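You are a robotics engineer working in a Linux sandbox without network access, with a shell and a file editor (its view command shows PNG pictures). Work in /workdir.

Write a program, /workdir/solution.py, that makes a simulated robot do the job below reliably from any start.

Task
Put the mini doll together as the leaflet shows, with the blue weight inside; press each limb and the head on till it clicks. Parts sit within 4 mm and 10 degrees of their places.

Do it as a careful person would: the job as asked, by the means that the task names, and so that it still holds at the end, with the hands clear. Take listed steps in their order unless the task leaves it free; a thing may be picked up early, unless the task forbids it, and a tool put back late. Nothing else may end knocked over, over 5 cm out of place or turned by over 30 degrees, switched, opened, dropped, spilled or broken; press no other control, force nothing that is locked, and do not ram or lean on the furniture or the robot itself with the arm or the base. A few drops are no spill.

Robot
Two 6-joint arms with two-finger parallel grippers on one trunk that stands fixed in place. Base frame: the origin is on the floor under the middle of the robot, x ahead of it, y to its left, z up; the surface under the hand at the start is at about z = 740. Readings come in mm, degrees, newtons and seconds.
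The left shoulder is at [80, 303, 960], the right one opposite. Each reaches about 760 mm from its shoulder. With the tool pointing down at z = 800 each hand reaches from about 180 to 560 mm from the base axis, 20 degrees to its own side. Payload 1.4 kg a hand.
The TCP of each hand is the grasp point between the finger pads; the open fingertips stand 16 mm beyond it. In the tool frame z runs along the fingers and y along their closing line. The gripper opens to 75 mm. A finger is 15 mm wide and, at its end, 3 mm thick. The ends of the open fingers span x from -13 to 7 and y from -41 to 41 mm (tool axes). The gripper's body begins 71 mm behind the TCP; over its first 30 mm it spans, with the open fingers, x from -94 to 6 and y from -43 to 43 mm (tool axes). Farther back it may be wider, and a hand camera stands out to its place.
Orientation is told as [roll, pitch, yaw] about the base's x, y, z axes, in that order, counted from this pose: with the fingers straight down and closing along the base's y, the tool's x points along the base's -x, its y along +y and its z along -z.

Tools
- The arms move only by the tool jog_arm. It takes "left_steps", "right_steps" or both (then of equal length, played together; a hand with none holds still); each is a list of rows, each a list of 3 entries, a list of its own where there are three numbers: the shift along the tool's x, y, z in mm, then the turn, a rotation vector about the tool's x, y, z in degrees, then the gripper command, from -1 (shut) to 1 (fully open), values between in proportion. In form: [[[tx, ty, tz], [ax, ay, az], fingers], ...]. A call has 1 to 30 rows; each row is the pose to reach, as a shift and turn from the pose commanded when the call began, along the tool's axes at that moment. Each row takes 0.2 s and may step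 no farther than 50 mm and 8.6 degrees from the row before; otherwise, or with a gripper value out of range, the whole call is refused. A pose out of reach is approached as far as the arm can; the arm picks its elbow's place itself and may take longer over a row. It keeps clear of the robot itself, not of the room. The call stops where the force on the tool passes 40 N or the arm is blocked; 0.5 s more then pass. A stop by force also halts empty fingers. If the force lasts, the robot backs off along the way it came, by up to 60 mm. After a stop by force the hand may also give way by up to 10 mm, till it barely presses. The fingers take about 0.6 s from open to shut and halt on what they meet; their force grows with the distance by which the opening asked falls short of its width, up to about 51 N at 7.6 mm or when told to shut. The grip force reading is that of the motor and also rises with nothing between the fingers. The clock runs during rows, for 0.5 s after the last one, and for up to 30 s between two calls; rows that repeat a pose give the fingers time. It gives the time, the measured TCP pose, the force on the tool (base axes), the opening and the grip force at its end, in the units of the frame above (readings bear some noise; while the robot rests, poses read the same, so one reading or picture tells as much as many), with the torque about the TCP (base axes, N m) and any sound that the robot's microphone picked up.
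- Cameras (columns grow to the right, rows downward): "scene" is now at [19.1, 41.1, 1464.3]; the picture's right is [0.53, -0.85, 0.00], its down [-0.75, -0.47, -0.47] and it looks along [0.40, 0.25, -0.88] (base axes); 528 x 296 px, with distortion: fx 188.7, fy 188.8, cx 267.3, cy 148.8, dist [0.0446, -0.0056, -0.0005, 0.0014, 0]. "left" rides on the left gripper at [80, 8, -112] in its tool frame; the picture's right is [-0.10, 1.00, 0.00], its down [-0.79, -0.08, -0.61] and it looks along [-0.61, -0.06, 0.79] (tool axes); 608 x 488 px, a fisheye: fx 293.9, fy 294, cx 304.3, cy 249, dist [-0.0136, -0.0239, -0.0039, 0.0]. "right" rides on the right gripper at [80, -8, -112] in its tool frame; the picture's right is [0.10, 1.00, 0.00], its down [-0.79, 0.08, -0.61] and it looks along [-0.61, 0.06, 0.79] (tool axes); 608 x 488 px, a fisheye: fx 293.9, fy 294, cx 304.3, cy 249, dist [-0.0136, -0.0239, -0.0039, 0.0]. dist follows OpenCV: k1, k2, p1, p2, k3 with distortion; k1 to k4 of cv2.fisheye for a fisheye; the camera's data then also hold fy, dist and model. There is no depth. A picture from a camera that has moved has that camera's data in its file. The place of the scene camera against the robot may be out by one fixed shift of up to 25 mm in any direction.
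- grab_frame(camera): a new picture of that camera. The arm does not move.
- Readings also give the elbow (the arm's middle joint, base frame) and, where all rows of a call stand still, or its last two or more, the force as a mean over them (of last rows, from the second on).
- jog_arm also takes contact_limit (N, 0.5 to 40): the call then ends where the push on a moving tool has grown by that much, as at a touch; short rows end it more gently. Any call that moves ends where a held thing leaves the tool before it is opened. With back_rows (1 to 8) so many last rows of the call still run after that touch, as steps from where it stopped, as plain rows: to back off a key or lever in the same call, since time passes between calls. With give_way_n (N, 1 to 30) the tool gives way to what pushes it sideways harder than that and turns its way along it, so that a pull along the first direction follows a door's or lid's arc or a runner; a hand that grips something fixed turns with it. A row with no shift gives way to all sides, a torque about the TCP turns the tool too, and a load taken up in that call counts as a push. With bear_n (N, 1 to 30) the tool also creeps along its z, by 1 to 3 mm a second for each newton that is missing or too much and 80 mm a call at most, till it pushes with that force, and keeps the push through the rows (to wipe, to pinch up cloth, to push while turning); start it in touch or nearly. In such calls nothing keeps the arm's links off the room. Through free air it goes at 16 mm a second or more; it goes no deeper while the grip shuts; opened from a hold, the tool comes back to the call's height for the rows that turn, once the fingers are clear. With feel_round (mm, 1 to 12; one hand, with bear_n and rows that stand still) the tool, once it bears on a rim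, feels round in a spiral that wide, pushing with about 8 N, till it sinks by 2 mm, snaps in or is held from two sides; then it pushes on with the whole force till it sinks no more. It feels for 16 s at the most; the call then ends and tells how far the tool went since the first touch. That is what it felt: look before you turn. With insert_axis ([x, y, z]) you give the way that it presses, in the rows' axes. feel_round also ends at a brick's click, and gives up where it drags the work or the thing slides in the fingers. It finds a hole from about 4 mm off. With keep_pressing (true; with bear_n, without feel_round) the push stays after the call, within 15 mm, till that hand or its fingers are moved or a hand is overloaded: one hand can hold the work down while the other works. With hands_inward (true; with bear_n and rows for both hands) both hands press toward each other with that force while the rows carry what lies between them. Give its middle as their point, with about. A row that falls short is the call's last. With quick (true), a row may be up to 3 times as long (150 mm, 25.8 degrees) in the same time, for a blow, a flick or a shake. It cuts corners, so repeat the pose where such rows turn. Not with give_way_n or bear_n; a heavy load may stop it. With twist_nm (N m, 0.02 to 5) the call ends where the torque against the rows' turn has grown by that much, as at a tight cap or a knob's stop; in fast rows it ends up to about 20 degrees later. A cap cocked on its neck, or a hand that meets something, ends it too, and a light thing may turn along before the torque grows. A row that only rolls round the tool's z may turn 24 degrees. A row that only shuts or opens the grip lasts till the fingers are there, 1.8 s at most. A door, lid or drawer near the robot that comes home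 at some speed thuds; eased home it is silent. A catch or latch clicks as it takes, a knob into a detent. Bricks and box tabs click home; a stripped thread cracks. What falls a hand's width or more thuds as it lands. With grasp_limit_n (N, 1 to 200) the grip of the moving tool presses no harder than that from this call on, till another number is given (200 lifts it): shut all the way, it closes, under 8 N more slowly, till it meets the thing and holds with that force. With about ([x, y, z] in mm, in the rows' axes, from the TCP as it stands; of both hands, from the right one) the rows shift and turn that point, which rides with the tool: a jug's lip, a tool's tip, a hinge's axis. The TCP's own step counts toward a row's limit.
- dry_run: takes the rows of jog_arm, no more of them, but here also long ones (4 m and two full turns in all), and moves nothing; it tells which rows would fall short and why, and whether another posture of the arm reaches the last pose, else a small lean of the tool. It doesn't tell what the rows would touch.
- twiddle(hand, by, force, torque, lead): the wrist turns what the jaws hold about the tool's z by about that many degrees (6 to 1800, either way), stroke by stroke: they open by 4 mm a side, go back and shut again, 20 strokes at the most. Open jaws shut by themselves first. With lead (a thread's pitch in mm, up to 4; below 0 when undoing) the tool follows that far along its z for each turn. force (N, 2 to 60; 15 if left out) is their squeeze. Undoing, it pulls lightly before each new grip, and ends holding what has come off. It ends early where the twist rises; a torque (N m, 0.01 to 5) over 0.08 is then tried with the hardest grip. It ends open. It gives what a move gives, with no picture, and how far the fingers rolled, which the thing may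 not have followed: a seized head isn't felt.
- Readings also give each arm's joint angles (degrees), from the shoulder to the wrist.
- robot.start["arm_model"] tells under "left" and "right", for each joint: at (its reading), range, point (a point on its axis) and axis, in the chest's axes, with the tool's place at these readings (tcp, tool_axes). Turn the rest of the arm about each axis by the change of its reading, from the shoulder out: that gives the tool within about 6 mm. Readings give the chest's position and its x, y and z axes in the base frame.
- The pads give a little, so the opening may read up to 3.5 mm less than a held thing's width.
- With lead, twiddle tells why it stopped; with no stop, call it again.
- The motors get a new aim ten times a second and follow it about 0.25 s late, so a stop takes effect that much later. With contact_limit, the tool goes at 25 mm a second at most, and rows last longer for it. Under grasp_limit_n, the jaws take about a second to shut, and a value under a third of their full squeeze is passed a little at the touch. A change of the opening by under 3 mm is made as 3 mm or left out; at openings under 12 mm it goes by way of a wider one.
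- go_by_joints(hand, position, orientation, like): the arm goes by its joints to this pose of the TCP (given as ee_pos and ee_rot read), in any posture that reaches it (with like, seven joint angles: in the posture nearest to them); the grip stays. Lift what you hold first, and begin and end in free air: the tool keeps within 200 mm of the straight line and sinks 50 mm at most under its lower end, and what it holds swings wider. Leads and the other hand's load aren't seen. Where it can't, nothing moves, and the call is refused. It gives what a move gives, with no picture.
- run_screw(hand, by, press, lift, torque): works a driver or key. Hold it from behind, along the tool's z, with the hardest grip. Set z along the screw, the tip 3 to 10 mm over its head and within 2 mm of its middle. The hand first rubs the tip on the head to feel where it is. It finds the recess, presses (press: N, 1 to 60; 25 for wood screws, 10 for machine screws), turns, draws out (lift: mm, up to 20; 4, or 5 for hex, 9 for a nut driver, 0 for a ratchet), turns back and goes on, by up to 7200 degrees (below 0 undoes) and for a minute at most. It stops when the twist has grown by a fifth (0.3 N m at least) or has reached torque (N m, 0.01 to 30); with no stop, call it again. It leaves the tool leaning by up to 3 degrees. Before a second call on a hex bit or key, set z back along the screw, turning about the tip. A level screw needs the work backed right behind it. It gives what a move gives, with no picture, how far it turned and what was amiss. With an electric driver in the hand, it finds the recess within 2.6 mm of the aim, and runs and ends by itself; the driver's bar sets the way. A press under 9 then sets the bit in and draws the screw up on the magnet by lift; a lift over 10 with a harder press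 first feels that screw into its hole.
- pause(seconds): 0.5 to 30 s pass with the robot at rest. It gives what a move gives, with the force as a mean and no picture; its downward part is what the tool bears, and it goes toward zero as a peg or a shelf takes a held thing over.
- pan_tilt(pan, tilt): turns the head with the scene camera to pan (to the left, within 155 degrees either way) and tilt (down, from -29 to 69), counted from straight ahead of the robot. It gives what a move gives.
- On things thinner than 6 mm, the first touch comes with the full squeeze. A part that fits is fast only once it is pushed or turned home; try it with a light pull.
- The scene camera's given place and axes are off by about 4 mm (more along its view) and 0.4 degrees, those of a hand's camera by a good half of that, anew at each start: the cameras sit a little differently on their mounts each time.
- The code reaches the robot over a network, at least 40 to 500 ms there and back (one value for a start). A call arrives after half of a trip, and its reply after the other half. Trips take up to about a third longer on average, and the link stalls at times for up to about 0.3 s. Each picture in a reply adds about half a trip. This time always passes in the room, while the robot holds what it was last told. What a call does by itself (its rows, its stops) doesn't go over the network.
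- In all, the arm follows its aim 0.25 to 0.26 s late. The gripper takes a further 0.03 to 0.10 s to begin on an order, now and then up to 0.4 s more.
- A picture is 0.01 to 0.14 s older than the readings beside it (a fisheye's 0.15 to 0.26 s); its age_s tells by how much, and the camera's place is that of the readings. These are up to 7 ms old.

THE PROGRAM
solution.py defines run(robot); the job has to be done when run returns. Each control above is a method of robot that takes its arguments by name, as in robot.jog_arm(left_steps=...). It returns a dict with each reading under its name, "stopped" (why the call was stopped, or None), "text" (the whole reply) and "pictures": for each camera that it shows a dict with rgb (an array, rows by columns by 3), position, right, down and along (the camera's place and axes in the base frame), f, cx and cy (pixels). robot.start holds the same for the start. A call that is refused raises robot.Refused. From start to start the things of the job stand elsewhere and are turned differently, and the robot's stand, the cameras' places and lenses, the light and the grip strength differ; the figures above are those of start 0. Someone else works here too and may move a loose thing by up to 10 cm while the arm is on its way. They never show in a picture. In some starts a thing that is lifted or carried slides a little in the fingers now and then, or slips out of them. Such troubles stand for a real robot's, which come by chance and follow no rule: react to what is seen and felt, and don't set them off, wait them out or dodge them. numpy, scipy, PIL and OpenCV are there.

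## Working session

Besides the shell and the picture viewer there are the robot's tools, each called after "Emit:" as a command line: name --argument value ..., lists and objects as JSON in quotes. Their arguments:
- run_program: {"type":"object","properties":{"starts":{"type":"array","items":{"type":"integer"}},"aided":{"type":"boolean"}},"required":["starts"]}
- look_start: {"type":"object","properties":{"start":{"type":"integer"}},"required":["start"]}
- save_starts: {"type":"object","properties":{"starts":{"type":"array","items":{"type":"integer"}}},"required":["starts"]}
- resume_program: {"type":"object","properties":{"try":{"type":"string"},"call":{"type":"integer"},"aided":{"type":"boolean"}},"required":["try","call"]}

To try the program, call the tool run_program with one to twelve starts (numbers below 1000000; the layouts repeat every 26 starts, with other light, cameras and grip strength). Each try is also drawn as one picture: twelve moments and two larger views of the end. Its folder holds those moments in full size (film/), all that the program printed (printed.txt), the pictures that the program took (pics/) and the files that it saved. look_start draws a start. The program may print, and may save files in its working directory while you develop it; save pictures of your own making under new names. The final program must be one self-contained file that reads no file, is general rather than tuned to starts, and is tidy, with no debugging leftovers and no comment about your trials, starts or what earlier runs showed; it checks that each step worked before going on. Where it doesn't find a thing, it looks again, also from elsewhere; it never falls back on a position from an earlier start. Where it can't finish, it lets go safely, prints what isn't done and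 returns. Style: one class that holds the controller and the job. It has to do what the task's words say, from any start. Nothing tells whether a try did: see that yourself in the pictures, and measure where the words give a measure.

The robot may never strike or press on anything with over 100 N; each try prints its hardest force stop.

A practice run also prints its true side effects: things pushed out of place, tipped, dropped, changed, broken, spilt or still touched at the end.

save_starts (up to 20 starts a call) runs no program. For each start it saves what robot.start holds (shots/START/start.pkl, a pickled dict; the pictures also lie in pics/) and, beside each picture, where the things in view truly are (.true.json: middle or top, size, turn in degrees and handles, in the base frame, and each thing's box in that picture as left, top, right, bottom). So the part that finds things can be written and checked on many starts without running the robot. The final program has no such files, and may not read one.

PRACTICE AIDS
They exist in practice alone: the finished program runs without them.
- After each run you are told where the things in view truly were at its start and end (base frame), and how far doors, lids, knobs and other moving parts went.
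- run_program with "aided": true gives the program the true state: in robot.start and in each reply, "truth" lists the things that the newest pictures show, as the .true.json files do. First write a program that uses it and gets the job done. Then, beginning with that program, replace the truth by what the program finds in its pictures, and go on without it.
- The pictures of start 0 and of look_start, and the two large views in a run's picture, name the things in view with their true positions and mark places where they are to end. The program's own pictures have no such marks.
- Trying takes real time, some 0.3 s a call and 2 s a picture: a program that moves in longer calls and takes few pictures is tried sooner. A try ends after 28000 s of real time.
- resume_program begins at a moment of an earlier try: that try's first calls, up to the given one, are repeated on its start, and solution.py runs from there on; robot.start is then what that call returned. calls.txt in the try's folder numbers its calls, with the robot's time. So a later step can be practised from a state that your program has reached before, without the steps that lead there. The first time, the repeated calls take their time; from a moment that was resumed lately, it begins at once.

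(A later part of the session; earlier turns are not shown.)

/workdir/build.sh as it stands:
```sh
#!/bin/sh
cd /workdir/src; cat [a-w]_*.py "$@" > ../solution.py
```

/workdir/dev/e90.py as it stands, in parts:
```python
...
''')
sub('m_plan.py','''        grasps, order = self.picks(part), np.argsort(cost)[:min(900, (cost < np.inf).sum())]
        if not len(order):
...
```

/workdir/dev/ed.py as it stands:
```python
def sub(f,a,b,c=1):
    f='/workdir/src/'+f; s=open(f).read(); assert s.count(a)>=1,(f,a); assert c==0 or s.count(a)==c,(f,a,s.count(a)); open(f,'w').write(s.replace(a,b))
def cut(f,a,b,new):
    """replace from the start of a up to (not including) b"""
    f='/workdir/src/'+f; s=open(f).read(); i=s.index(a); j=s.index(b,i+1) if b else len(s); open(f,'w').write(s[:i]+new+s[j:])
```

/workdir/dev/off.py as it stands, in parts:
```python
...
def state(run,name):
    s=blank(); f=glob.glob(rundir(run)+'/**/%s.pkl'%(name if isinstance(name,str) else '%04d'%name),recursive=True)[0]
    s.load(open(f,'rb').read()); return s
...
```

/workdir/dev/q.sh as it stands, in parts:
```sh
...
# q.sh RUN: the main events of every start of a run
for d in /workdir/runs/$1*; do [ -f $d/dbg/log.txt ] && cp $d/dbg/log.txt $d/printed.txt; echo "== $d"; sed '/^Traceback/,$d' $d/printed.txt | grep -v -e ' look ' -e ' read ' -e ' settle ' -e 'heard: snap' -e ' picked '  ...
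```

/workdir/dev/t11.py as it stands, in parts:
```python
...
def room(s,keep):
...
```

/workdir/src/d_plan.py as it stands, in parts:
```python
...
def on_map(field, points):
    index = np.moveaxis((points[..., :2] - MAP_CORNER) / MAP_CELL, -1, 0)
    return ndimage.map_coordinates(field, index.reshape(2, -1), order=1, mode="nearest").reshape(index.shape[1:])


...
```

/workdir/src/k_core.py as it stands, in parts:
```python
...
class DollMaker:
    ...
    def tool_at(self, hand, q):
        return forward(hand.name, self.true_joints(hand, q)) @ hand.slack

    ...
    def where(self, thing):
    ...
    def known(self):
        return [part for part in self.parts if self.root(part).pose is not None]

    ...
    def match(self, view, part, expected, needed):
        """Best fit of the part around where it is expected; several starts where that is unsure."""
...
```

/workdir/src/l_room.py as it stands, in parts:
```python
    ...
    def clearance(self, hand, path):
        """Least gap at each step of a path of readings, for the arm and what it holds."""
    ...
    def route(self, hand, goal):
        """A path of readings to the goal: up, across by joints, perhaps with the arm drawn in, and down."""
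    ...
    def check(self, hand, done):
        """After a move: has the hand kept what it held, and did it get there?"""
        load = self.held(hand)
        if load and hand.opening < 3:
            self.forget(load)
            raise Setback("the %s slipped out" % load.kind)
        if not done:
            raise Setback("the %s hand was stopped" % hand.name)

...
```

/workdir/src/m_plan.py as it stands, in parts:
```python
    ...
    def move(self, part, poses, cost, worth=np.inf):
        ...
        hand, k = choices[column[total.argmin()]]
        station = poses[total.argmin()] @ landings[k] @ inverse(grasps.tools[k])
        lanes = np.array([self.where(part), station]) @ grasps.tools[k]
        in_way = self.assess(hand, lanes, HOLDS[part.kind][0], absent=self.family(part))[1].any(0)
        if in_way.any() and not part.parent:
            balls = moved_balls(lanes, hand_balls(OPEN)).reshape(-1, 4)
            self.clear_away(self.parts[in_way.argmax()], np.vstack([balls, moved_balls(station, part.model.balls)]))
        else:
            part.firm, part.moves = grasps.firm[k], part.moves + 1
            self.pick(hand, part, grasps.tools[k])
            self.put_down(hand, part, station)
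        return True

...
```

View /workdir/tmp/a.png

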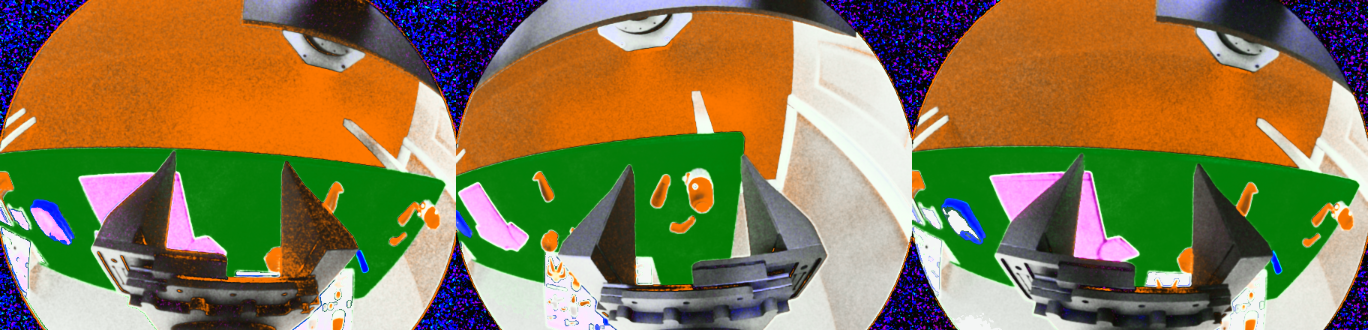

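```bash
cd /workdir/dev; python3 - <<'E'
from ed import *
sub('m_plan.py','''            part.firm, part.moves = grasps.firm[k], part.moves + 1
''','''            part.firm, part.moves = grasps.firm[k], part.moves + 1
            self.setbacks += part.moves > 4
''')
E
cd ..; ./build.sh x_dev.py
```

```text
(no output)
```

Emit:
run_program --starts '[211,1001,1027,1070,1073,1058,1077,1020,1043,1038,1023,1044]'

```text
start 211: the program ran to its end; ended at 1237 s after 701 calls; force stops 0; side effects: none; picture: runs/068_start211/film.png
truly, at the start (base frame, mm): mini doll torso middle [467.0, 197.0, 788.0], turned -101.0 degrees; body weight middle [239.0, 188.0, 781.0], turned -147.0 degrees; mini doll leg middle [301.0, 143.0, 758.0], turned 9.0 degrees; mini doll leg middle [267.0, -153.0, 758.0], turned 36.0 degrees; mini doll arm middle [372.0, 1.0, 750.0], turned -176.0 degrees; mini doll arm middle [441.0, -109.0, 750.0], turned 179.0 degrees; mini doll head middle [383.0, -374.0, 774.0], turned -130.0 degrees; magnetic soother middle [274.0, -285.0, 748.0], turned 61.0 degrees; pink baby t-shirt middle [433.0, -650.0, 742.0], its own corners (two of the hem, then the upper outer ends) [[266.0, -803.0, 742.0], [238.0, -535.0, 745.0], [499.0, -433.0, 743.0], [542.0, -849.0, 743.0]], the middle of its top edge [593.0, -633.0, 742.0], 100% lying open; leaflet middle [652.0, 34.0, 873.0], turned -100.0 degrees
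truly, at the end (base frame, mm): mini doll torso middle [449.0, 149.0, 788.0], turned -57.0 degrees; mini doll leg middle [414.0, 89.0, 760.0], turned -87.0 degrees; mini doll leg middle [379.0, 141.0, 760.0], turned -97.0 degrees; mini doll arm middle [400.0, 172.0, 809.0], turned -133.0 degrees; mini doll arm middle [451.0, 96.0, 810.0], turned -161.0 degrees; mini doll head middle [447.0, 148.0, 862.0], turned -57.0 degrees; magnetic soother middle [413.0, 126.0, 846.0], turned -57.0 degrees; pink baby t-shirt middle [433.0, -650.0, 742.0], its own corners (two of the hem, then the upper outer ends) [[266.0, -803.0, 742.0], [238.0, -535.0, 745.0], [499.0, -433.0, 743.0], [542.0, -849.0, 743.0]], the middle of its top edge [593.0, -633.0, 742.0], 100% lying open
 | The doll is put together.

start 1001: the program ran to its end; ended at 1180 s after 758 calls; force stops 0; side effects: none; picture: runs/068_start1001/film.png
truly, at the start (base frame, mm): mini doll torso middle [491.0, 185.0, 788.0], turned 13.0 degrees; body weight middle [683.0, -13.0, 781.0], turned 3.0 degrees; mini doll leg middle [511.0, 100.0, 758.0], turned -18.0 degrees; mini doll leg middle [472.0, -202.0, 758.0], turned 7.0 degrees; mini doll arm middle [627.0, 139.0, 750.0], turned 150.0 degrees; mini doll arm middle [666.0, -172.0, 750.0], turned -169.0 degrees; mini doll head middle [676.0, -291.0, 774.0], turned 17.0 degrees; magnetic soother middle [686.0, -74.0, 748.0], turned -96.0 degrees
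truly, at the end (base frame, mm): mini doll torso middle [534.0, -19.0, 788.0], turned -84.0 degrees; mini doll leg middle [468.0, 5.0, 760.0], turned 86.0 degrees; mini doll leg middle [475.0, -57.0, 760.0], turned 142.0 degrees; mini doll arm middle [500.0, 23.0, 809.0], turned -160.0 degrees; mini doll arm middle [511.0, -68.0, 810.0], turned 172.0 degrees; mini doll head middle [531.0, -19.0, 862.0], turned -84.0 degrees; magnetic soother middle [491.0, -23.0, 846.0], turned 96.0 degrees
the left hand was stopped; the soother has slid in the fingers | The doll is put together.

start 1027: the program ran to its end; ended at 1379 s after 751 calls; force stops 0; side effects: none; picture: runs/068_start1027/film.png
truly, at the start (base frame, mm): mini doll torso middle [491.0, 185.0, 788.0], turned 13.0 degrees; body weight middle [683.0, -13.0, 781.0], turned 3.0 degrees; mini doll leg middle [511.0, 100.0, 758.0], turned -18.0 degrees; mini doll leg middle [472.0, -202.0, 758.0], turned 7.0 degrees; mini doll arm middle [627.0, 139.0, 750.0], turned 150.0 degrees; mini doll arm middle [666.0, -172.0, 750.0], turned -169.0 degrees; mini doll head middle [676.0, -291.0, 774.0], turned 17.0 degrees
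truly, at the end (base frame, mm): mini doll torso middle [548.0, -29.0, 788.0], turned -80.0 degrees; mini doll leg middle [481.0, -9.0, 760.0], turned -165.0 degrees; mini doll leg middle [491.0, -70.0, 760.0], turned -68.0 degrees; mini doll arm middle [512.0, 12.0, 810.0], turned -156.0 degrees; mini doll arm middle [528.0, -79.0, 810.0], turned 176.0 degrees; mini doll head middle [545.0, -29.0, 862.0], turned -80.0 degrees; magnetic soother middle [505.0, -36.0, 846.0], turned -80.0 degrees
the weight has slid in the fingers | The doll is put together.

start 1070: the program ran to its end; ended at 1048 s after 605 calls; force stops 0; side effects: none; picture: runs/068_start1070/film.png
truly, at the start (base frame, mm): mini doll torso middle [396.0, 417.0, 788.0], turned 50.0 degrees; body weight middle [649.0, 274.0, 781.0], turned 123.0 degrees; mini doll leg middle [377.0, 256.0, 758.0], turned 36.0 degrees; mini doll leg middle [425.0, -18.0, 758.0], turned 35.0 degrees; mini doll arm middle [516.0, 342.0, 750.0], turned -176.0 degrees; mini doll arm middle [632.0, 107.0, 750.0], turned 159.0 degrees; mini doll head middle [517.0, 125.0, 774.0], turned 57.0 degrees; magnetic soother middle [583.0, 32.0, 748.0], turned 74.0 degrees; pink baby t-shirt middle [534.0, -450.0, 742.0], its own corners (two of the hem, then the upper outer ends) [[367.0, -603.0, 742.0], [338.0, -335.0, 745.0], [599.0, -232.0, 743.0], [643.0, -648.0, 743.0]], the middle of its top edge [693.0, -433.0, 742.0], 100% lying open
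truly, at the end (base frame, mm): mini doll torso middle [509.0, -91.0, 788.0], turned -78.0 degrees; mini doll leg middle [454.0, -135.0, 760.0], turned -73.0 degrees; mini doll leg middle [441.0, -73.0, 760.0], turned -109.0 degrees; mini doll arm middle [472.0, -52.0, 810.0], turned -154.0 degrees; mini doll arm middle [491.0, -141.0, 810.0], turned 178.0 degrees; mini doll head middle [506.0, -91.0, 862.0], turned -78.0 degrees; magnetic soother middle [467.0, -100.0, 846.0], turned -78.0 degrees; pink baby t-shirt middle [534.0, -450.0, 742.0], its own corners (two of the hem, then the upper outer ends) [[367.0, -603.0, 742.0], [338.0, -335.0, 745.0], [599.0, -232.0, 743.0], [643.0, -648.0, 743.0]], the middle of its top edge [693.0, -433.0, 742.0], 100% lying open
 | The doll is put together.

start 1073: the program ran to its end; ended at 1088 s after 705 calls; force stops 0; side effects: none; picture: runs/068_start1073/film.png
truly, at the start (base frame, mm): mini doll torso middle [534.0, 263.0, 788.0], turned 5.0 degrees; body weight middle [709.0, 36.0, 781.0], turned -56.0 degrees; mini doll leg middle [474.0, 166.0, 758.0], turned -1.0 degrees; mini doll leg middle [496.0, -18.0, 758.0], turned -1.0 degrees; mini doll arm middle [630.0, 239.0, 750.0], turned 154.0 degrees; mini doll arm middle [700.0, -58.0, 750.0], turned -148.0 degrees; mini doll head middle [681.0, -245.0, 774.0], turned -63.0 degrees; magnetic soother middle [608.0, -69.0, 748.0], turned 106.0 degrees; pink baby t-shirt middle [633.0, -550.0, 742.0], its own corners (two of the hem, then the upper outer ends) [[466.0, -703.0, 742.0], [438.0, -435.0, 745.0], [699.0, -333.0, 743.0], [743.0, -749.0, 743.0]], the middle of its top edge [793.0, -533.0, 742.0], 100% lying open
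truly, at the end (base frame, mm): mini doll torso middle [557.0, 66.0, 788.0], turned -94.0 degrees; mini doll leg middle [497.0, 102.0, 760.0], turned -160.0 degrees; mini doll leg middle [492.0, 40.0, 760.0], turned 156.0 degrees; mini doll arm middle [532.0, 114.0, 810.0], turned -171.0 degrees; mini doll arm middle [525.0, 23.0, 810.0], turned 162.0 degrees; mini doll head middle [554.0, 66.0, 862.0], turned -94.0 degrees; magnetic soother middle [514.0, 69.0, 846.0], turned 85.0 degrees
 | The doll is put together.

start 1058: the program ran to its end; ended at 1061 s after 605 calls; force stops 0; side effects: none; picture: runs/068_start1058/film.png
truly, at the start (base frame, mm): mini doll torso middle [493.0, 92.0, 788.0], turned -149.0 degrees; body weight middle [583.0, 181.0, 781.0], turned 20.0 degrees; mini doll leg middle [450.0, 218.0, 758.0], turned -5.0 degrees; mini doll leg middle [441.0, -7.0, 758.0], turned -18.0 degrees; mini doll arm middle [565.0, 271.0, 750.0], turned -180.0 degrees; mini doll arm middle [608.0, 60.0, 750.0], turned -164.0 degrees; mini doll head middle [542.0, -188.0, 774.0], turned 99.0 degrees; magnetic soother middle [526.0, 16.0, 748.0], turned 19.0 degrees; pink baby t-shirt middle [583.0, -500.0, 742.0], its own corners (two of the hem, then the upper outer ends) [[416.0, -653.0, 742.0], [388.0, -385.0, 745.0], [649.0, -283.0, 743.0], [693.0, -699.0, 743.0]], the middle of its top edge [743.0, -483.0, 742.0], 100% lying open
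truly, at the end (base frame, mm): mini doll torso middle [490.0, 123.0, 788.0], turned -86.0 degrees; mini doll leg middle [426.0, 151.0, 760.0], turned 73.0 degrees; mini doll leg middle [430.0, 88.0, 760.0], turned 117.0 degrees; mini doll arm middle [459.0, 167.0, 809.0], turned -162.0 degrees; mini doll arm middle [465.0, 76.0, 810.0], turned 170.0 degrees; mini doll head middle [488.0, 123.0, 862.0], turned -86.0 degrees; magnetic soother middle [447.0, 120.0, 846.0], turned 94.0 degrees; pink baby t-shirt middle [583.0, -500.0, 742.0], its own corners (two of the hem, then the upper outer ends) [[416.0, -653.0, 742.0], [388.0, -385.0, 745.0], [649.0, -283.0, 743.0], [693.0, -699.0, 743.0]], the middle of its top edge [743.0, -483.0, 742.0], 100% lying open
the head has moved | The doll is put together.

start 1077: the program ran to its end; ended at 945 s after 589 calls; force stops 0; side effects: none; picture: runs/068_start1077/film.png
truly, at the start (base frame, mm): mini doll torso middle [414.0, 358.0, 788.0], turned 106.0 degrees; body weight middle [448.0, 94.0, 781.0], turned -175.0 degrees; mini doll leg middle [540.0, 321.0, 758.0], turned -21.0 degrees; mini doll leg middle [381.0, -40.0, 758.0], turned 43.0 degrees; mini doll arm middle [476.0, 163.0, 750.0], turned -156.0 degrees; mini doll arm middle [615.0, 56.0, 750.0], turned -167.0 degrees; mini doll head middle [553.0, -160.0, 774.0], turned -105.0 degrees; magnetic soother middle [350.0, 114.0, 748.0], turned 76.0 degrees; pink baby t-shirt middle [533.0, -500.0, 742.0], its own corners (two of the hem, then the upper outer ends) [[366.0, -653.0, 742.0], [338.0, -385.0, 745.0], [599.0, -283.0, 743.0], [643.0, -699.0, 743.0]], the middle of its top edge [693.0, -483.0, 742.0], 100%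 lying open
truly, at the end (base frame, mm): mini doll torso middle [492.0, 27.0, 788.0], turned -90.0 degrees; mini doll leg middle [428.0, 58.0, 760.0], turned 78.0 degrees; mini doll leg middle [429.0, -5.0, 760.0], turned -69.0 degrees; mini doll arm middle [463.0, 73.0, 809.0], turned -166.0 degrees; mini doll arm middle [464.0, -19.0, 809.0], turned 167.0 degrees; mini doll head middle [489.0, 27.0, 862.0], turned -89.0 degrees; magnetic soother middle [448.0, 26.0, 846.0], turned 91.0 degrees; pink baby t-shirt middle [533.0, -500.0, 742.0], its own corners (two of the hem, then the upper outer ends) [[366.0, -653.0, 742.0], [338.0, -385.0, 745.0], [599.0, -283.0, 743.0], [643.0, -699.0, 743.0]], the middle of its top edge [693.0, -483.0, 742.0], 100% lying open
 | The doll is put together.

start 1020: the program ran to its end; ended at 1295 s after 697 calls; force stops 0; side effects: none; picture: runs/068_start1020/film.png
truly, at the start (base frame, mm): mini doll torso middle [329.0, 128.0, 788.0], turned -139.0 degrees; body weight middle [442.0, 182.0, 781.0], turned 114.0 degrees; mini doll leg middle [433.0, 126.0, 758.0], turned -11.0 degrees; mini doll leg middle [321.0, 38.0, 758.0], turned -23.0 degrees; mini doll arm middle [577.0, 182.0, 750.0], turned -153.0 degrees; mini doll arm middle [562.0, -45.0, 750.0], turned 148.0 degrees; mini doll head middle [493.0, -136.0, 774.0], turned -100.0 degrees; magnetic soother middle [499.0, 34.0, 748.0], turned 77.0 degrees
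truly, at the end (base frame, mm): mini doll torso middle [453.0, -46.0, 788.0], turned -88.0 degrees; mini doll leg middle [391.0, -79.0, 760.0], turned -70.0 degrees; mini doll leg middle [389.0, -16.0, 760.0], turned 147.0 degrees; mini doll arm middle [423.0, -1.0, 809.0], turned -164.0 degrees; mini doll arm middle [426.0, -92.0, 810.0], turned 168.0 degrees; mini doll head middle [450.0, -46.0, 862.0], turned -88.0 degrees; magnetic soother middle [409.0, -47.0, 846.0], turned 111.0 degrees; pink baby t-shirt middle [483.0, -500.0, 742.0], its own corners (two of the hem, then the upper outer ends) [[316.0, -653.0, 742.0], [288.0, -385.0, 745.0], [549.0, -283.0, 743.0], [593.0, -699.0, 743.0]], the middle of its top edge [643.0, -483.0, 742.0], 100% lying open
the leg has slid in the fingers; the leg has moved | The doll is put together.

start 1043: the program ran to its end; ended at 1306 s after 709 calls; force stops 0; side effects: none; picture: runs/068_start1043/film.png
truly, at the start (base frame, mm): mini doll torso middle [467.0, 197.0, 788.0], turned -101.0 degrees; body weight middle [239.0, 188.0, 781.0], turned -147.0 degrees; mini doll leg middle [301.0, 143.0, 758.0], turned 9.0 degrees; mini doll leg middle [267.0, -153.0, 758.0], turned 36.0 degrees; mini doll arm middle [372.0, 1.0, 750.0], turned -176.0 degrees; mini doll arm middle [441.0, -109.0, 750.0], turned 179.0 degrees; mini doll head middle [383.0, -374.0, 774.0], turned -130.0 degrees; magnetic soother middle [274.0, -285.0, 748.0], turned 61.0 degrees; leaflet middle [652.0, 34.0, 873.0], turned -100.0 degrees
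truly, at the end (base frame, mm): mini doll torso middle [453.0, 160.0, 788.0], turned -61.0 degrees; mini doll leg middle [413.0, 102.0, 760.0], turned 145.0 degrees; mini doll leg middle [383.0, 157.0, 760.0], turned 98.0 degrees; mini doll arm middle [406.0, 186.0, 809.0], turned -137.0 degrees; mini doll arm middle [450.0, 106.0, 810.0], turned -165.0 degrees; mini doll head middle [450.0, 158.0, 862.0], turned -62.0 degrees; magnetic soother middle [415.0, 140.0, 846.0], turned 117.0 degrees; pink baby t-shirt middle [433.0, -650.0, 742.0], its own corners (two of the hem, then the upper outer ends) [[266.0, -803.0, 742.0], [238.0, -535.0, 745.0], [499.0, -433.0, 743.0], [542.0, -849.0, 743.0]], the middle of its top edge [593.0, -633.0, 742.0], 100% lying open
 | The doll is put together.

start 1038: the program ran to its end; ended at 1331 s after 834 calls; force stops 0; side effects: none; picture: runs/068_start1038/film.png
truly, at the start (base frame, mm): mini doll torso middle [467.0, 152.0, 788.0], turned 142.0 degrees; body weight middle [395.0, 305.0, 781.0], turned 37.0 degrees; mini doll leg middle [470.0, 241.0, 758.0], turned 7.0 degrees; mini doll leg middle [507.0, -59.0, 758.0], turned 11.0 degrees; mini doll arm middle [583.0, 308.0, 750.0], turned -146.0 degrees; mini doll arm middle [487.0, 19.0, 750.0], turned 169.0 degrees; mini doll head middle [594.0, 211.0, 774.0], turned -48.0 degrees; magnetic soother middle [621.0, 91.0, 748.0], turned -9.0 degrees
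truly, at the end (base frame, mm): mini doll torso middle [495.0, 164.0, 788.0], turned -96.0 degrees; mini doll leg middle [436.0, 203.0, 760.0], turned 75.0 degrees; mini doll leg middle [429.0, 140.0, 760.0], turned -159.0 degrees; mini doll arm middle [472.0, 213.0, 810.0], turned -173.0 degrees; mini doll arm middle [462.0, 122.0, 810.0], turned 160.0 degrees; mini doll head middle [492.0, 165.0, 862.0], turned -97.0 degrees; magnetic soother middle [452.0, 170.0, 846.0], turned 83.0 degrees; pink baby t-shirt middle [583.0, -450.0, 742.0], its own corners (two of the hem, then the upper outer ends) [[416.0, -603.0, 742.0], [388.0, -335.0, 745.0], [649.0, -233.0, 743.0], [693.0, -649.0, 743.0]], the middle of its top edge [743.0, -433.0, 742.0], 100% lying open
the right hand was stopped; the right hand was stopped | The doll is put together.

start 1023: the program ran to its end; ended at 1234 s after 632 calls; force stops 0; side effects: md head on the floor; picture: runs/068_start1023/film.png
truly, at the start (base frame, mm): mini doll torso middle [519.0, -178.0, 788.0], turned -174.0 degrees; body weight middle [483.0, -23.0, 781.0], turned 114.0 degrees; mini doll leg middle [531.0, 257.0, 758.0], turned 31.0 degrees; mini doll leg middle [616.0, -183.0, 758.0], turned 41.0 degrees; mini doll arm middle [539.0, 170.0, 750.0], turned -145.0 degrees; mini doll arm middle [626.0, -83.0, 750.0], turned -168.0 degrees; mini doll head middle [600.0, -282.0, 774.0], turned -57.0 degrees; magnetic soother middle [631.0, 80.0, 748.0], turned -54.0 degrees
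truly, at the end (base frame, mm): mini doll torso middle [550.0, 43.0, 788.0], turned -95.0 degrees; body weight middle [549.0, 43.0, 805.0], turned 43.0 degrees; mini doll leg middle [490.0, 79.0, 760.0], turned 64.0 degrees; mini doll leg middle [485.0, 17.0, 760.0], turned 109.0 degrees; mini doll arm middle [526.0, 91.0, 810.0], turned -171.0 degrees; mini doll arm middle [519.0, 0.0, 810.0], turned 162.0 degrees; magnetic soother middle [631.0, 80.0, 748.0], turned -54.0 degrees
the right hand was stopped; the right hand was stopped; no way to move the head; no way to move the head; no way to move the head; no way to move the head; no way to move the head; no way to move the head; no way to move the head; no way to move the head; no way to move the head; no way to move the head; no way to move the head; no way to move the head; no way to move the head; no way to move the  | Not fitted: head, soother

start 1044: the program ran to its end; ended at 1245 s after 689 calls; force stops 0; side effects: none; picture: runs/068_start1044/film.png
truly, at the start (base frame, mm): mini doll torso middle [396.0, 417.0, 788.0], turned 50.0 degrees; body weight middle [649.0, 274.0, 781.0], turned 123.0 degrees; mini doll leg middle [377.0, 256.0, 758.0], turned 36.0 degrees; mini doll leg middle [425.0, -18.0, 758.0], turned 35.0 degrees; mini doll arm middle [516.0, 342.0, 750.0], turned -176.0 degrees; mini doll arm middle [632.0, 107.0, 750.0], turned 159.0 degrees; mini doll head middle [517.0, 125.0, 774.0], turned 57.0 degrees; magnetic soother middle [583.0, 32.0, 748.0], turned 74.0 degrees; pink baby t-shirt middle [534.0, -450.0, 742.0], its own corners (two of the hem, then the upper outer ends) [[367.0, -603.0, 742.0], [338.0, -335.0, 745.0], [599.0, -232.0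, 743.0], [643.0, -648.0, 743.0]], the middle of its top edge [693.0, -433.0, 742.0], 100% lying open
truly, at the end (base frame, mm): mini doll torso middle [498.0, -101.0, 788.0], turned -83.0 degrees; mini doll leg middle [439.0, -140.0, 760.0], turned 127.0 degrees; mini doll leg middle [431.0, -78.0, 760.0], turned 78.0 degrees; mini doll arm middle [464.0, -59.0, 810.0], turned -159.0 degrees; mini doll arm middle [475.0, -150.0, 810.0], turned 173.0 degrees; mini doll head middle [495.0, -102.0, 862.0], turned -83.0 degrees; magnetic soother middle [455.0, -107.0, 846.0], turned 97.0 degrees; pink baby t-shirt middle [534.0, -450.0, 742.0], its own corners (two of the hem, then the upper outer ends) [[367.0, -603.0, 742.0], [338.0, -335.0, 745.0], [599.0, -232.0, 743.0], [643.0, -648.0, 743.0]], the middle of its top edge [693.0, -433.0, 742.0], 100% lying open
the left arm has moved | The doll is put together.
```

```bash
cd /workdir/dev; for r in 068_start1023 068_start1038 068_start1001 063_start214; do echo == $r; grep -B4 -A1 "hand was stopped" ../runs/$r/dbg/log.txt | cut -c1-260; done; echo; grep -n -A45 "JOB head" ../runs/068_start1023/dbg/log.txt | cut -c1-150 | head -70
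```

```text
== 068_start1023
#236 picked 58.2 [-1.18 -0.54  0.65 -0.73  0.44  0.61]
#236 PUT [ 469.17 -117.24  740.      0.      0.    127.39]
#237 STOPPED stopped in row 12 (right hand): the held thing left the tool; the commanded pose is now the measured one
#237 jog_arm ['heard: thud']
Setback: the right hand was stopped
#237 RECOVER [('prepare', 2484), ('prepare', 1992), ('clear_away', 1918), ('restage', 1905), ('move', 1847), ('put_down', 2479), ('put_down', 2072), ('travel', 1557), ('check', 1568)]
--
#475 look right True torso:0.91/362/0 weigh:0.98/46/0 leg:0.93/73/0 leg:0.96/93/0 lefta:0.92/247/0 right:0.82/119/0 sooth:0.92/40/0
#477 look right True torso:0.88/405/1 weigh:0.97/46/0 leg:0.98/50/0 lefta:0.89/221/0 right:0.80/81/0 sooth:0.93/47/0
#479 look right True torso:0.89/414/3 weigh:0.97/46/0 lefta:0.88/213/2 right:0.82/67/0 sooth:0.94/46/0
#483 STOPPED stopped in row 4 (right hand): the held thing left the tool; the commanded pose is now the measured one
Setback: the right hand was stopped
#485 RECOVER [('prepare', 2484), ('prepare', 1994), ('restage', 1905), ('move', 1846), ('pick', 2476), ('pick', 2050), ('grip', 2031), ('check', 1568)]
== 068_start1038
#290 look right True torso:0.86/304/0 head:0.87/31/0 leg:0.96/75/0 leg:0.91/169/0 lefta:0.91/336/1 sooth:0.93/48/0
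#293 look right True torso:0.89/220/0 head:0.95/27/0 leg:0.98/27/0 leg:0.92/104/0 lefta:0.90/219/0 sooth:0.93/47/0
#296 look right True torso:0.98/60/0 head:0.98/43/0 leg:0.96/68/0 leg:0.90/106/0 lefta:0.93/173/0 sooth:0.90/47/0
#297 STOPPED stopped in row 6 (right hand): the held thing left the tool; the commanded pose is now the measured one
Setback: the right hand was stopped
#297 RECOVER [('assemble', 2492), ('assemble', 2241), ('pick', 2476), ('pick', 2053), ('check', 1568)]
--
#497 look left True torso:0.72/385/0 head:0.83/266/2 leg:0.57/341/3 leg:0.52/149/0 !right:0.29/193/0 !sooth:0.55/23/0
#502 look left False torso:0.68/339/1 head:0.85/257/0 leg:0.55/322/3 !leg:0.47/125/1 !right:0.34/217/0
#503 look right True torso:0.91/197/0 head:1.09/67/0 !weigh:0.83/18/0 leg:0.91/155/0 leg:0.94/313/0 lefta:0.85/104/0 right:0.88/84/0 sooth:0.86/65/0
#503 read [3.47 3.34 0.19] seen [ 3.23 -0.22 -0.33  0.51  0.15 -7.52] F [-2.  -2.8  1.1]
Setback: the right hand was stopped
#504 RECOVER [('assemble', 2492), ('assemble', 2261), ('press', 2490), ('press', 2214), ('check', 1568)]
== 068_start1001
#417 PUT [625.23  95.9  752.4   -5.78  -2.17 132.88]
#420 look left True right:0.83/120/0
#422 look left True right:0.90/112/0
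#425 STOPPED stopped in row 6 (left hand): the held thing left the tool; the commanded pose is now the measured one
Setback: the left hand was stopped
#425 RECOVER [('prepare', 2484), ('prepare', 1994), ('restage', 1905), ('move', 1847), ('put_down', 2479), ('put_down', 2079), ('check', 1568)]
== 063_start214
#517 look left True leg:0.94/99/0 right:0.89/186/1 sooth:0.99/115/0
#519 look left True leg:0.96/82/0 right:0.95/131/0 sooth:1.00/121/0
#522 look left True leg:0.91/80/0 right:0.97/122/0 sooth:1.01/68/0
#523 STOPPED stopped in row 3 (left hand): the held thing left the tool; the commanded pose is now the measured one
Setback: the left hand was stopped
#523 RECOVER [('assemble', 2481), ('assemble', 2230), ('pick', 2465), ('pick', 2042), ('check', 1558)]
```

```bash
cd /workdir/dev; L=../runs/068_start1023/dbg/log.txt; sed -n '/^#2[12][0-9] PICK/,$p' $L | grep -v -e ' read ' -e 'look .* True.*[0-9]$' | cut -c1-140 | head -48; grep -E "^ *(23[5-8])\b" ../runs/068_start1023/calls.txt | cut -c1-200; grep -E "^23[67] " ../runs/068_start1023/dbg/follow.txt
```

```text
#218 PICK right head at [ 600.75 -276.32  739.46   -0.12    0.08 -146.72] tilt 24
#236 picked 58.2 [-1.18 -0.54  0.65 -0.73  0.44  0.61]
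#236 PUT [ 469.17 -117.24  740.      0.      0.    127.39]
#237 STOPPED stopped in row 12 (right hand): the held thing left the tool; the commanded pose is now the measured one
#237 jog_arm ['heard: thud']
Setback: the right hand was stopped
#237 RECOVER [('prepare', 2484), ('prepare', 1992), ('clear_away', 1918), ('restage', 1905), ('move', 1847), ('put_down', 2479), ('put_down'
#238 pause ['heard: thud, thud']
#240 FORGET head
#261 look right True 
#273 FOUND head [  531. -1122.   773.  -108.   -35.    91.] merit 0.81
#273 look right True 
#281 JOB leg
#281 PICK right leg at [ 646.77 -157.77  753.22   -0.67   -0.39 -145.42] tilt 48
#293 picked 23.0 [ 2.15 -0.73 -2.32 -1.31 -1.01  0.61]
#301 look right False leg:0.70/154/0 leg:0.96/115/0 lefta:0.92/174/0 right:0.95/85/0
#309 look right False !torso:1.00/24/0 leg:0.76/153/1 leg:0.91/138/0 lefta:0.89/180/0 right:0.93/77/0
#318 look right False leg:0.69/172/0 leg:0.96/133/0 lefta:0.91/180/0 right:0.95/71/0
#322 look right False leg:0.66/170/0 leg:0.97/130/0 lefta:0.90/176/0 right:0.97/73/0
#328 HOLD
#351 jog_arm ['heard: snap']
#351 pulse leg (8, 0) True SNAP
#362 done leg [ 0.78  0.12  0.21  0.4  -0.22 -0.29]
#362 JOB right arm
#362 PICK left right arm at [563.92 163.96 752.3   -5.38  -1.98 124.35] tilt 48
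#389 picked 22.7 [ 0.6  -0.48 -0.87 -0.01  0.43 -0.12]
#437 HOLD
#456 look right False torso:0.79/312/0 leg:0.91/128/0 leg:0.80/351/3 sooth:0.94/54/0
#458 jog_arm ['heard: snap']
#458 pulse right arm (8, 0) True SNAP
#470 done right arm [ 0.75 -0.2  -0.07 -0.54  0.38  0.57]
#470 PICK right left arm at [638.36 -55.62 751.75   5.09   1.25 -77.35] tilt 32
#483 STOPPED stopped in row 4 (right hand): the held thing left the tool; the commanded pose is now the measured one
Setback: the right hand was stopped
#485 RECOVER [('prepare', 2484), ('prepare', 1994), ('restage', 1905), ('move', 1846), ('pick', 2476), ('pick', 2050), ('grip', 2031), ('che
#490 PICK right left arm at [638.36 -55.58 751.74   5.09   1.27 -77.37] tilt 32
#506 look right False torso:0.86/410/2 weigh:0.96/46/0 !lefta:0.42/78/0 right:0.81/70/0 sooth:0.62/45/0
#508 picked 16.2 [ -6.46 -10.11   3.44  -0.09  -1.74  12.04]
#508 PUT [ 583.46  -68.86  752.4     5.72   -1.44 -119.88]
#524 put [-2.13  0.03  1.8  -0.51 -0.36  1.03]
#524 JOB left arm
#524 PICK right left arm at [ 584.4   -67.08  754.32    5.     -1.17 -118.86] tilt 48
#537 picked 22.4 [ 1.57  0.32 -0.36 -0.76  0.28  0.53]
#565 HOLD
#591 look left False torso:0.67/350/0 leg:0.71/346/0 leg:0.94/145/0 !right:0.24/142/0 sooth:0.86/95/0
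#593 jog_arm ['heard: snap']
#593 pulse left arm (8, 0) True SNAP
#605 done left arm [ 1.07  0.56  0.2   0.86 -0.05 -1.04]
235 461.5 s jog_arm
236 462.8 s pause
237 467.1 s jog_arm
238 468.4 s pause
236 1 1 4 1.399 61.149 58.006 40.405 84.641 -13.29 1.371 61.061 57.726 40.684 84.608 -13.297 1.399 59.005 55.134 45.421 84.641 -13.29 1.408 57.95 54.622 45.688 84.572 -13.285 1.378 59.015 55.506 45.161 84.56 -13.32
237 1 1 23 1.378 59.015 55.506 45.161 84.56 -13.32 1.408 57.95 54.622 45.688 84.572 -13.285 27.269 50.678 69.399 65.719 114.182 98.241 14.616 52.526 58.325 62.8 99.861 43.838 14.616 52.526 58.325 62.8 99.861 43.838
```

View /workdir/runs/068_start1023/film.png

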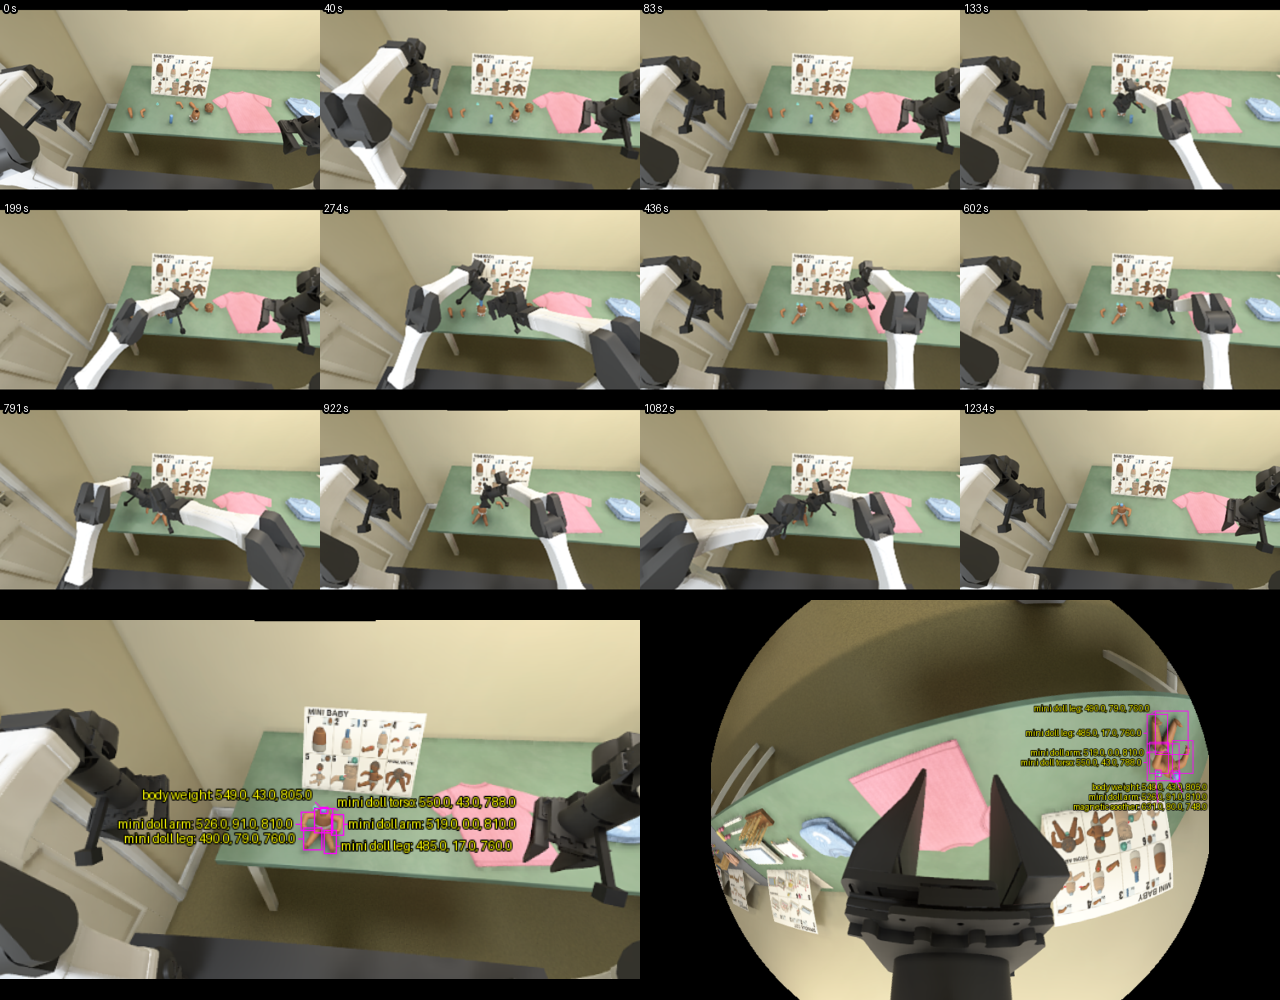

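```bash
cd /workdir/dev; export OMP_NUM_THREADS=1 OPENBLAS_NUM_THREADS=1; python3 - <<'E'
from off import *
import re
s=state('068_start1023',234) if glob.glob('/workdir/runs/068_start1023/dbg/0234.pkl') else None
print(sorted(x[-8:-4] for x in glob.glob('/workdir/runs/068_start1023/dbg/02[23]*.pkl')))
s=state('068_start1023','P0218'); h=s.hands[1]
for q in ([1.378,59.015,55.506,45.161,84.56,-13.32],[14.616,52.526,58.325,62.8,99.861,43.838],[27.269,50.678,69.399,65.719,114.182,98.241]):
    print(s.tool_at(h,np.array(q))[:3,3])
print([(p.kind,s.where(p)[:3,3].round()) for p in s.known()])
# all slips in logs so far
for d in sorted(glob.glob('/workdir/runs/0[4-6]*')):
    f=d+'/dbg/log.txt'
    if not os.path.exists(f): f=d+'/printed.txt'
    if not os.path.exists(f): continue
    L=open(f).read().split('\n'); k=None
    for i,l in enumerate(L):
        m=re.match(r'#\d+ PICK \w+ (.*) at',l)
        if m: k=m[1]
        if 'left the tool' in l or 'slipped out' in l:
            r=next((x for x in L[i:i+4] if 'RECOVER' in x),'')
            print(d[14:],k,l[:30].replace('STOPPED stopped in ',''),[a for a in re.findall(r"\('(\w+)'",r)][-3:-1])
E
```

```text
['0222', '0225', '0228', '0230', '0234']
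[ 594.98 -280.14  810.16]
[ 515.67 -174.57  844.2 ]
[ 466.04 -113.17  812.33]
[('torso', array([548.,  46., 741.])), ('head', array([ 601., -276.,  739.])), ('weight', array([548.,  46., 765.])), ('leg', array([525.,  64., 756.])), ('leg', array([ 647., -157.,  753.])), ('left arm', array([639., -54., 752.])), ('right arm', array([564., 166., 752.])), ('soother', array([628.,  83., 740.]))]
040_start0 torso #41 row 6 ( ['pick', 'pick']
040_start0 torso Setback: the torso slipped out ['pick', 'pick']
040_start4 soother #485 row 8  []
040_start4 soother Setback: the soother slipped o ['assemble', 'engage']
041_start0 None #41 row 6 ( []
041_start0 None 41 88.0 [350.1, 138.2, 824.1]  []
045_start0 left arm #426 row 6  ['pick', 'pick']
045_start0 left arm Setback: the left arm slipped  ['pick', 'pick']
045_start2 weight #78 row 6 ( ['pick', 'pick']
045_start2 weight Setback: the weight slipped ou ['pick', 'pick']
045_start3 leg #227 row 9  ['put_down', 'travel']
045_start3 leg Setback: the leg slipped out ['put_down', 'travel']
045_start3 leg #264 row 11 ['park', 'travel']
045_start3 leg Setback: the leg slipped out ['park', 'travel']
045_start3 torso #325 row 6  ['pick', 'pick']
045_start3 torso #387 row 23 ['put_down', 'travel']
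045_start4 left arm #311 row 1  ['pick', 'grip']
045_start5 soother #729 row 2  ['pick', 'pick']
045_start5 soother Setback: the soother slipped o ['pick', 'pick']
049_start111 weight #97 row 6 ( ['pick', 'pick']
049_start111 weight Setback: the weight slipped ou ['pick', 'pick']
049_start111 right arm #569 row 10 []
049_start111 right arm Setback: the right arm slipped ['assemble', 'travel']
056_start136 leg #235 row 6  ['pick', 'pick']
056_start136 leg Setback: the leg slipped out ['pick', 'pick']
057_start143 head #710 row 8  ['assemble', 'travel']
057_start145 weight #110 row 6  ['pick', 'pick']
057_start145 weight Setback: the weight slipped ou ['pick', 'pick']
057_start145 right arm #533 row 25 ['put_down', 'travel']
057_start145 right arm Setback: the right arm slipped ['put_down', 'travel']
063_start214 soother #523 row 3  ['pick', 'pick']
063_start217 soother #501 row 3  ['pick', 'pick']
063_start217 soother Setback: the soother slipped o ['pick', 'pick']
068_start1001 right arm #425 row 6  ['put_down', 'put_down']
068_start1023 head #237 row 12 ['put_down', 'travel']
068_start1023 left arm #483 row 4  ['pick', 'grip']
068_start1038 left arm #297 row 6  ['pick', 'pick']
```

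```bash
cd /workdir/dev; export OMP_NUM_THREADS=1 OPENBLAS_NUM_THREADS=1; python3 - <<'E'
from off import *
s=state('068_start1023',234); s.room=state('068_start1023','P0218').room; h=s.hands[1]
h.q=np.array([1.378,59.015,55.506,45.161,84.56,-13.32]); goal=s.tool_at(h,np.array([27.269,50.678,69.399,65.719,114.182,98.241]))
path=s.route(h,goal); T=s.tool_at(h,path); print(T[:,:3,3].round().T); print(s.clearance(h,path).round()); print(on_map(s.room.edge,T[:,:3,3]).round())
a=np.linspace(h.q,path[-1],12); print(s.tool_at(h,a)[:,2,3].round(), s.clearance(h,a).round())
E
```

```text
[[ 596.  596.  587.  579.  570.  562.  554.  546.  539.  532.  525.  518.  511.  505.  498.  492.  487.  481.  476.  471.  467.  467.  467.]
 [-279. -279. -266. -253. -241. -230. -218. -207. -197. -187. -177. -168. -160. -152. -145. -138. -132. -126. -121. -116. -113. -113. -113.]
 [ 841.  856.  854.  853.  851.  850.  849.  848.  848.  847.  846.  845.  845.  844.  844.  843.  843.  842.  842.  843.  843.  843.  813.]]
[39. 39. 41. 46. 39. 34. 33. 35. 40. 46. 54. 59. 58. 58. 58. 57. 57. 58. 58. 59. 60. 60. 30.]
[ 84.  84.  99. 114. 128. 142. 151. 155. 154. 147. 140. 133. 126. 120. 113. 107. 102.  96.  91.  86.  82.  82.  82.]
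[811. 809. 809. 808. 808. 808. 808. 809. 809. 810. 811. 813.] [28. 25. 13. 10. 17. 22. 22. 23. 23. 25. 27. 30.]
```

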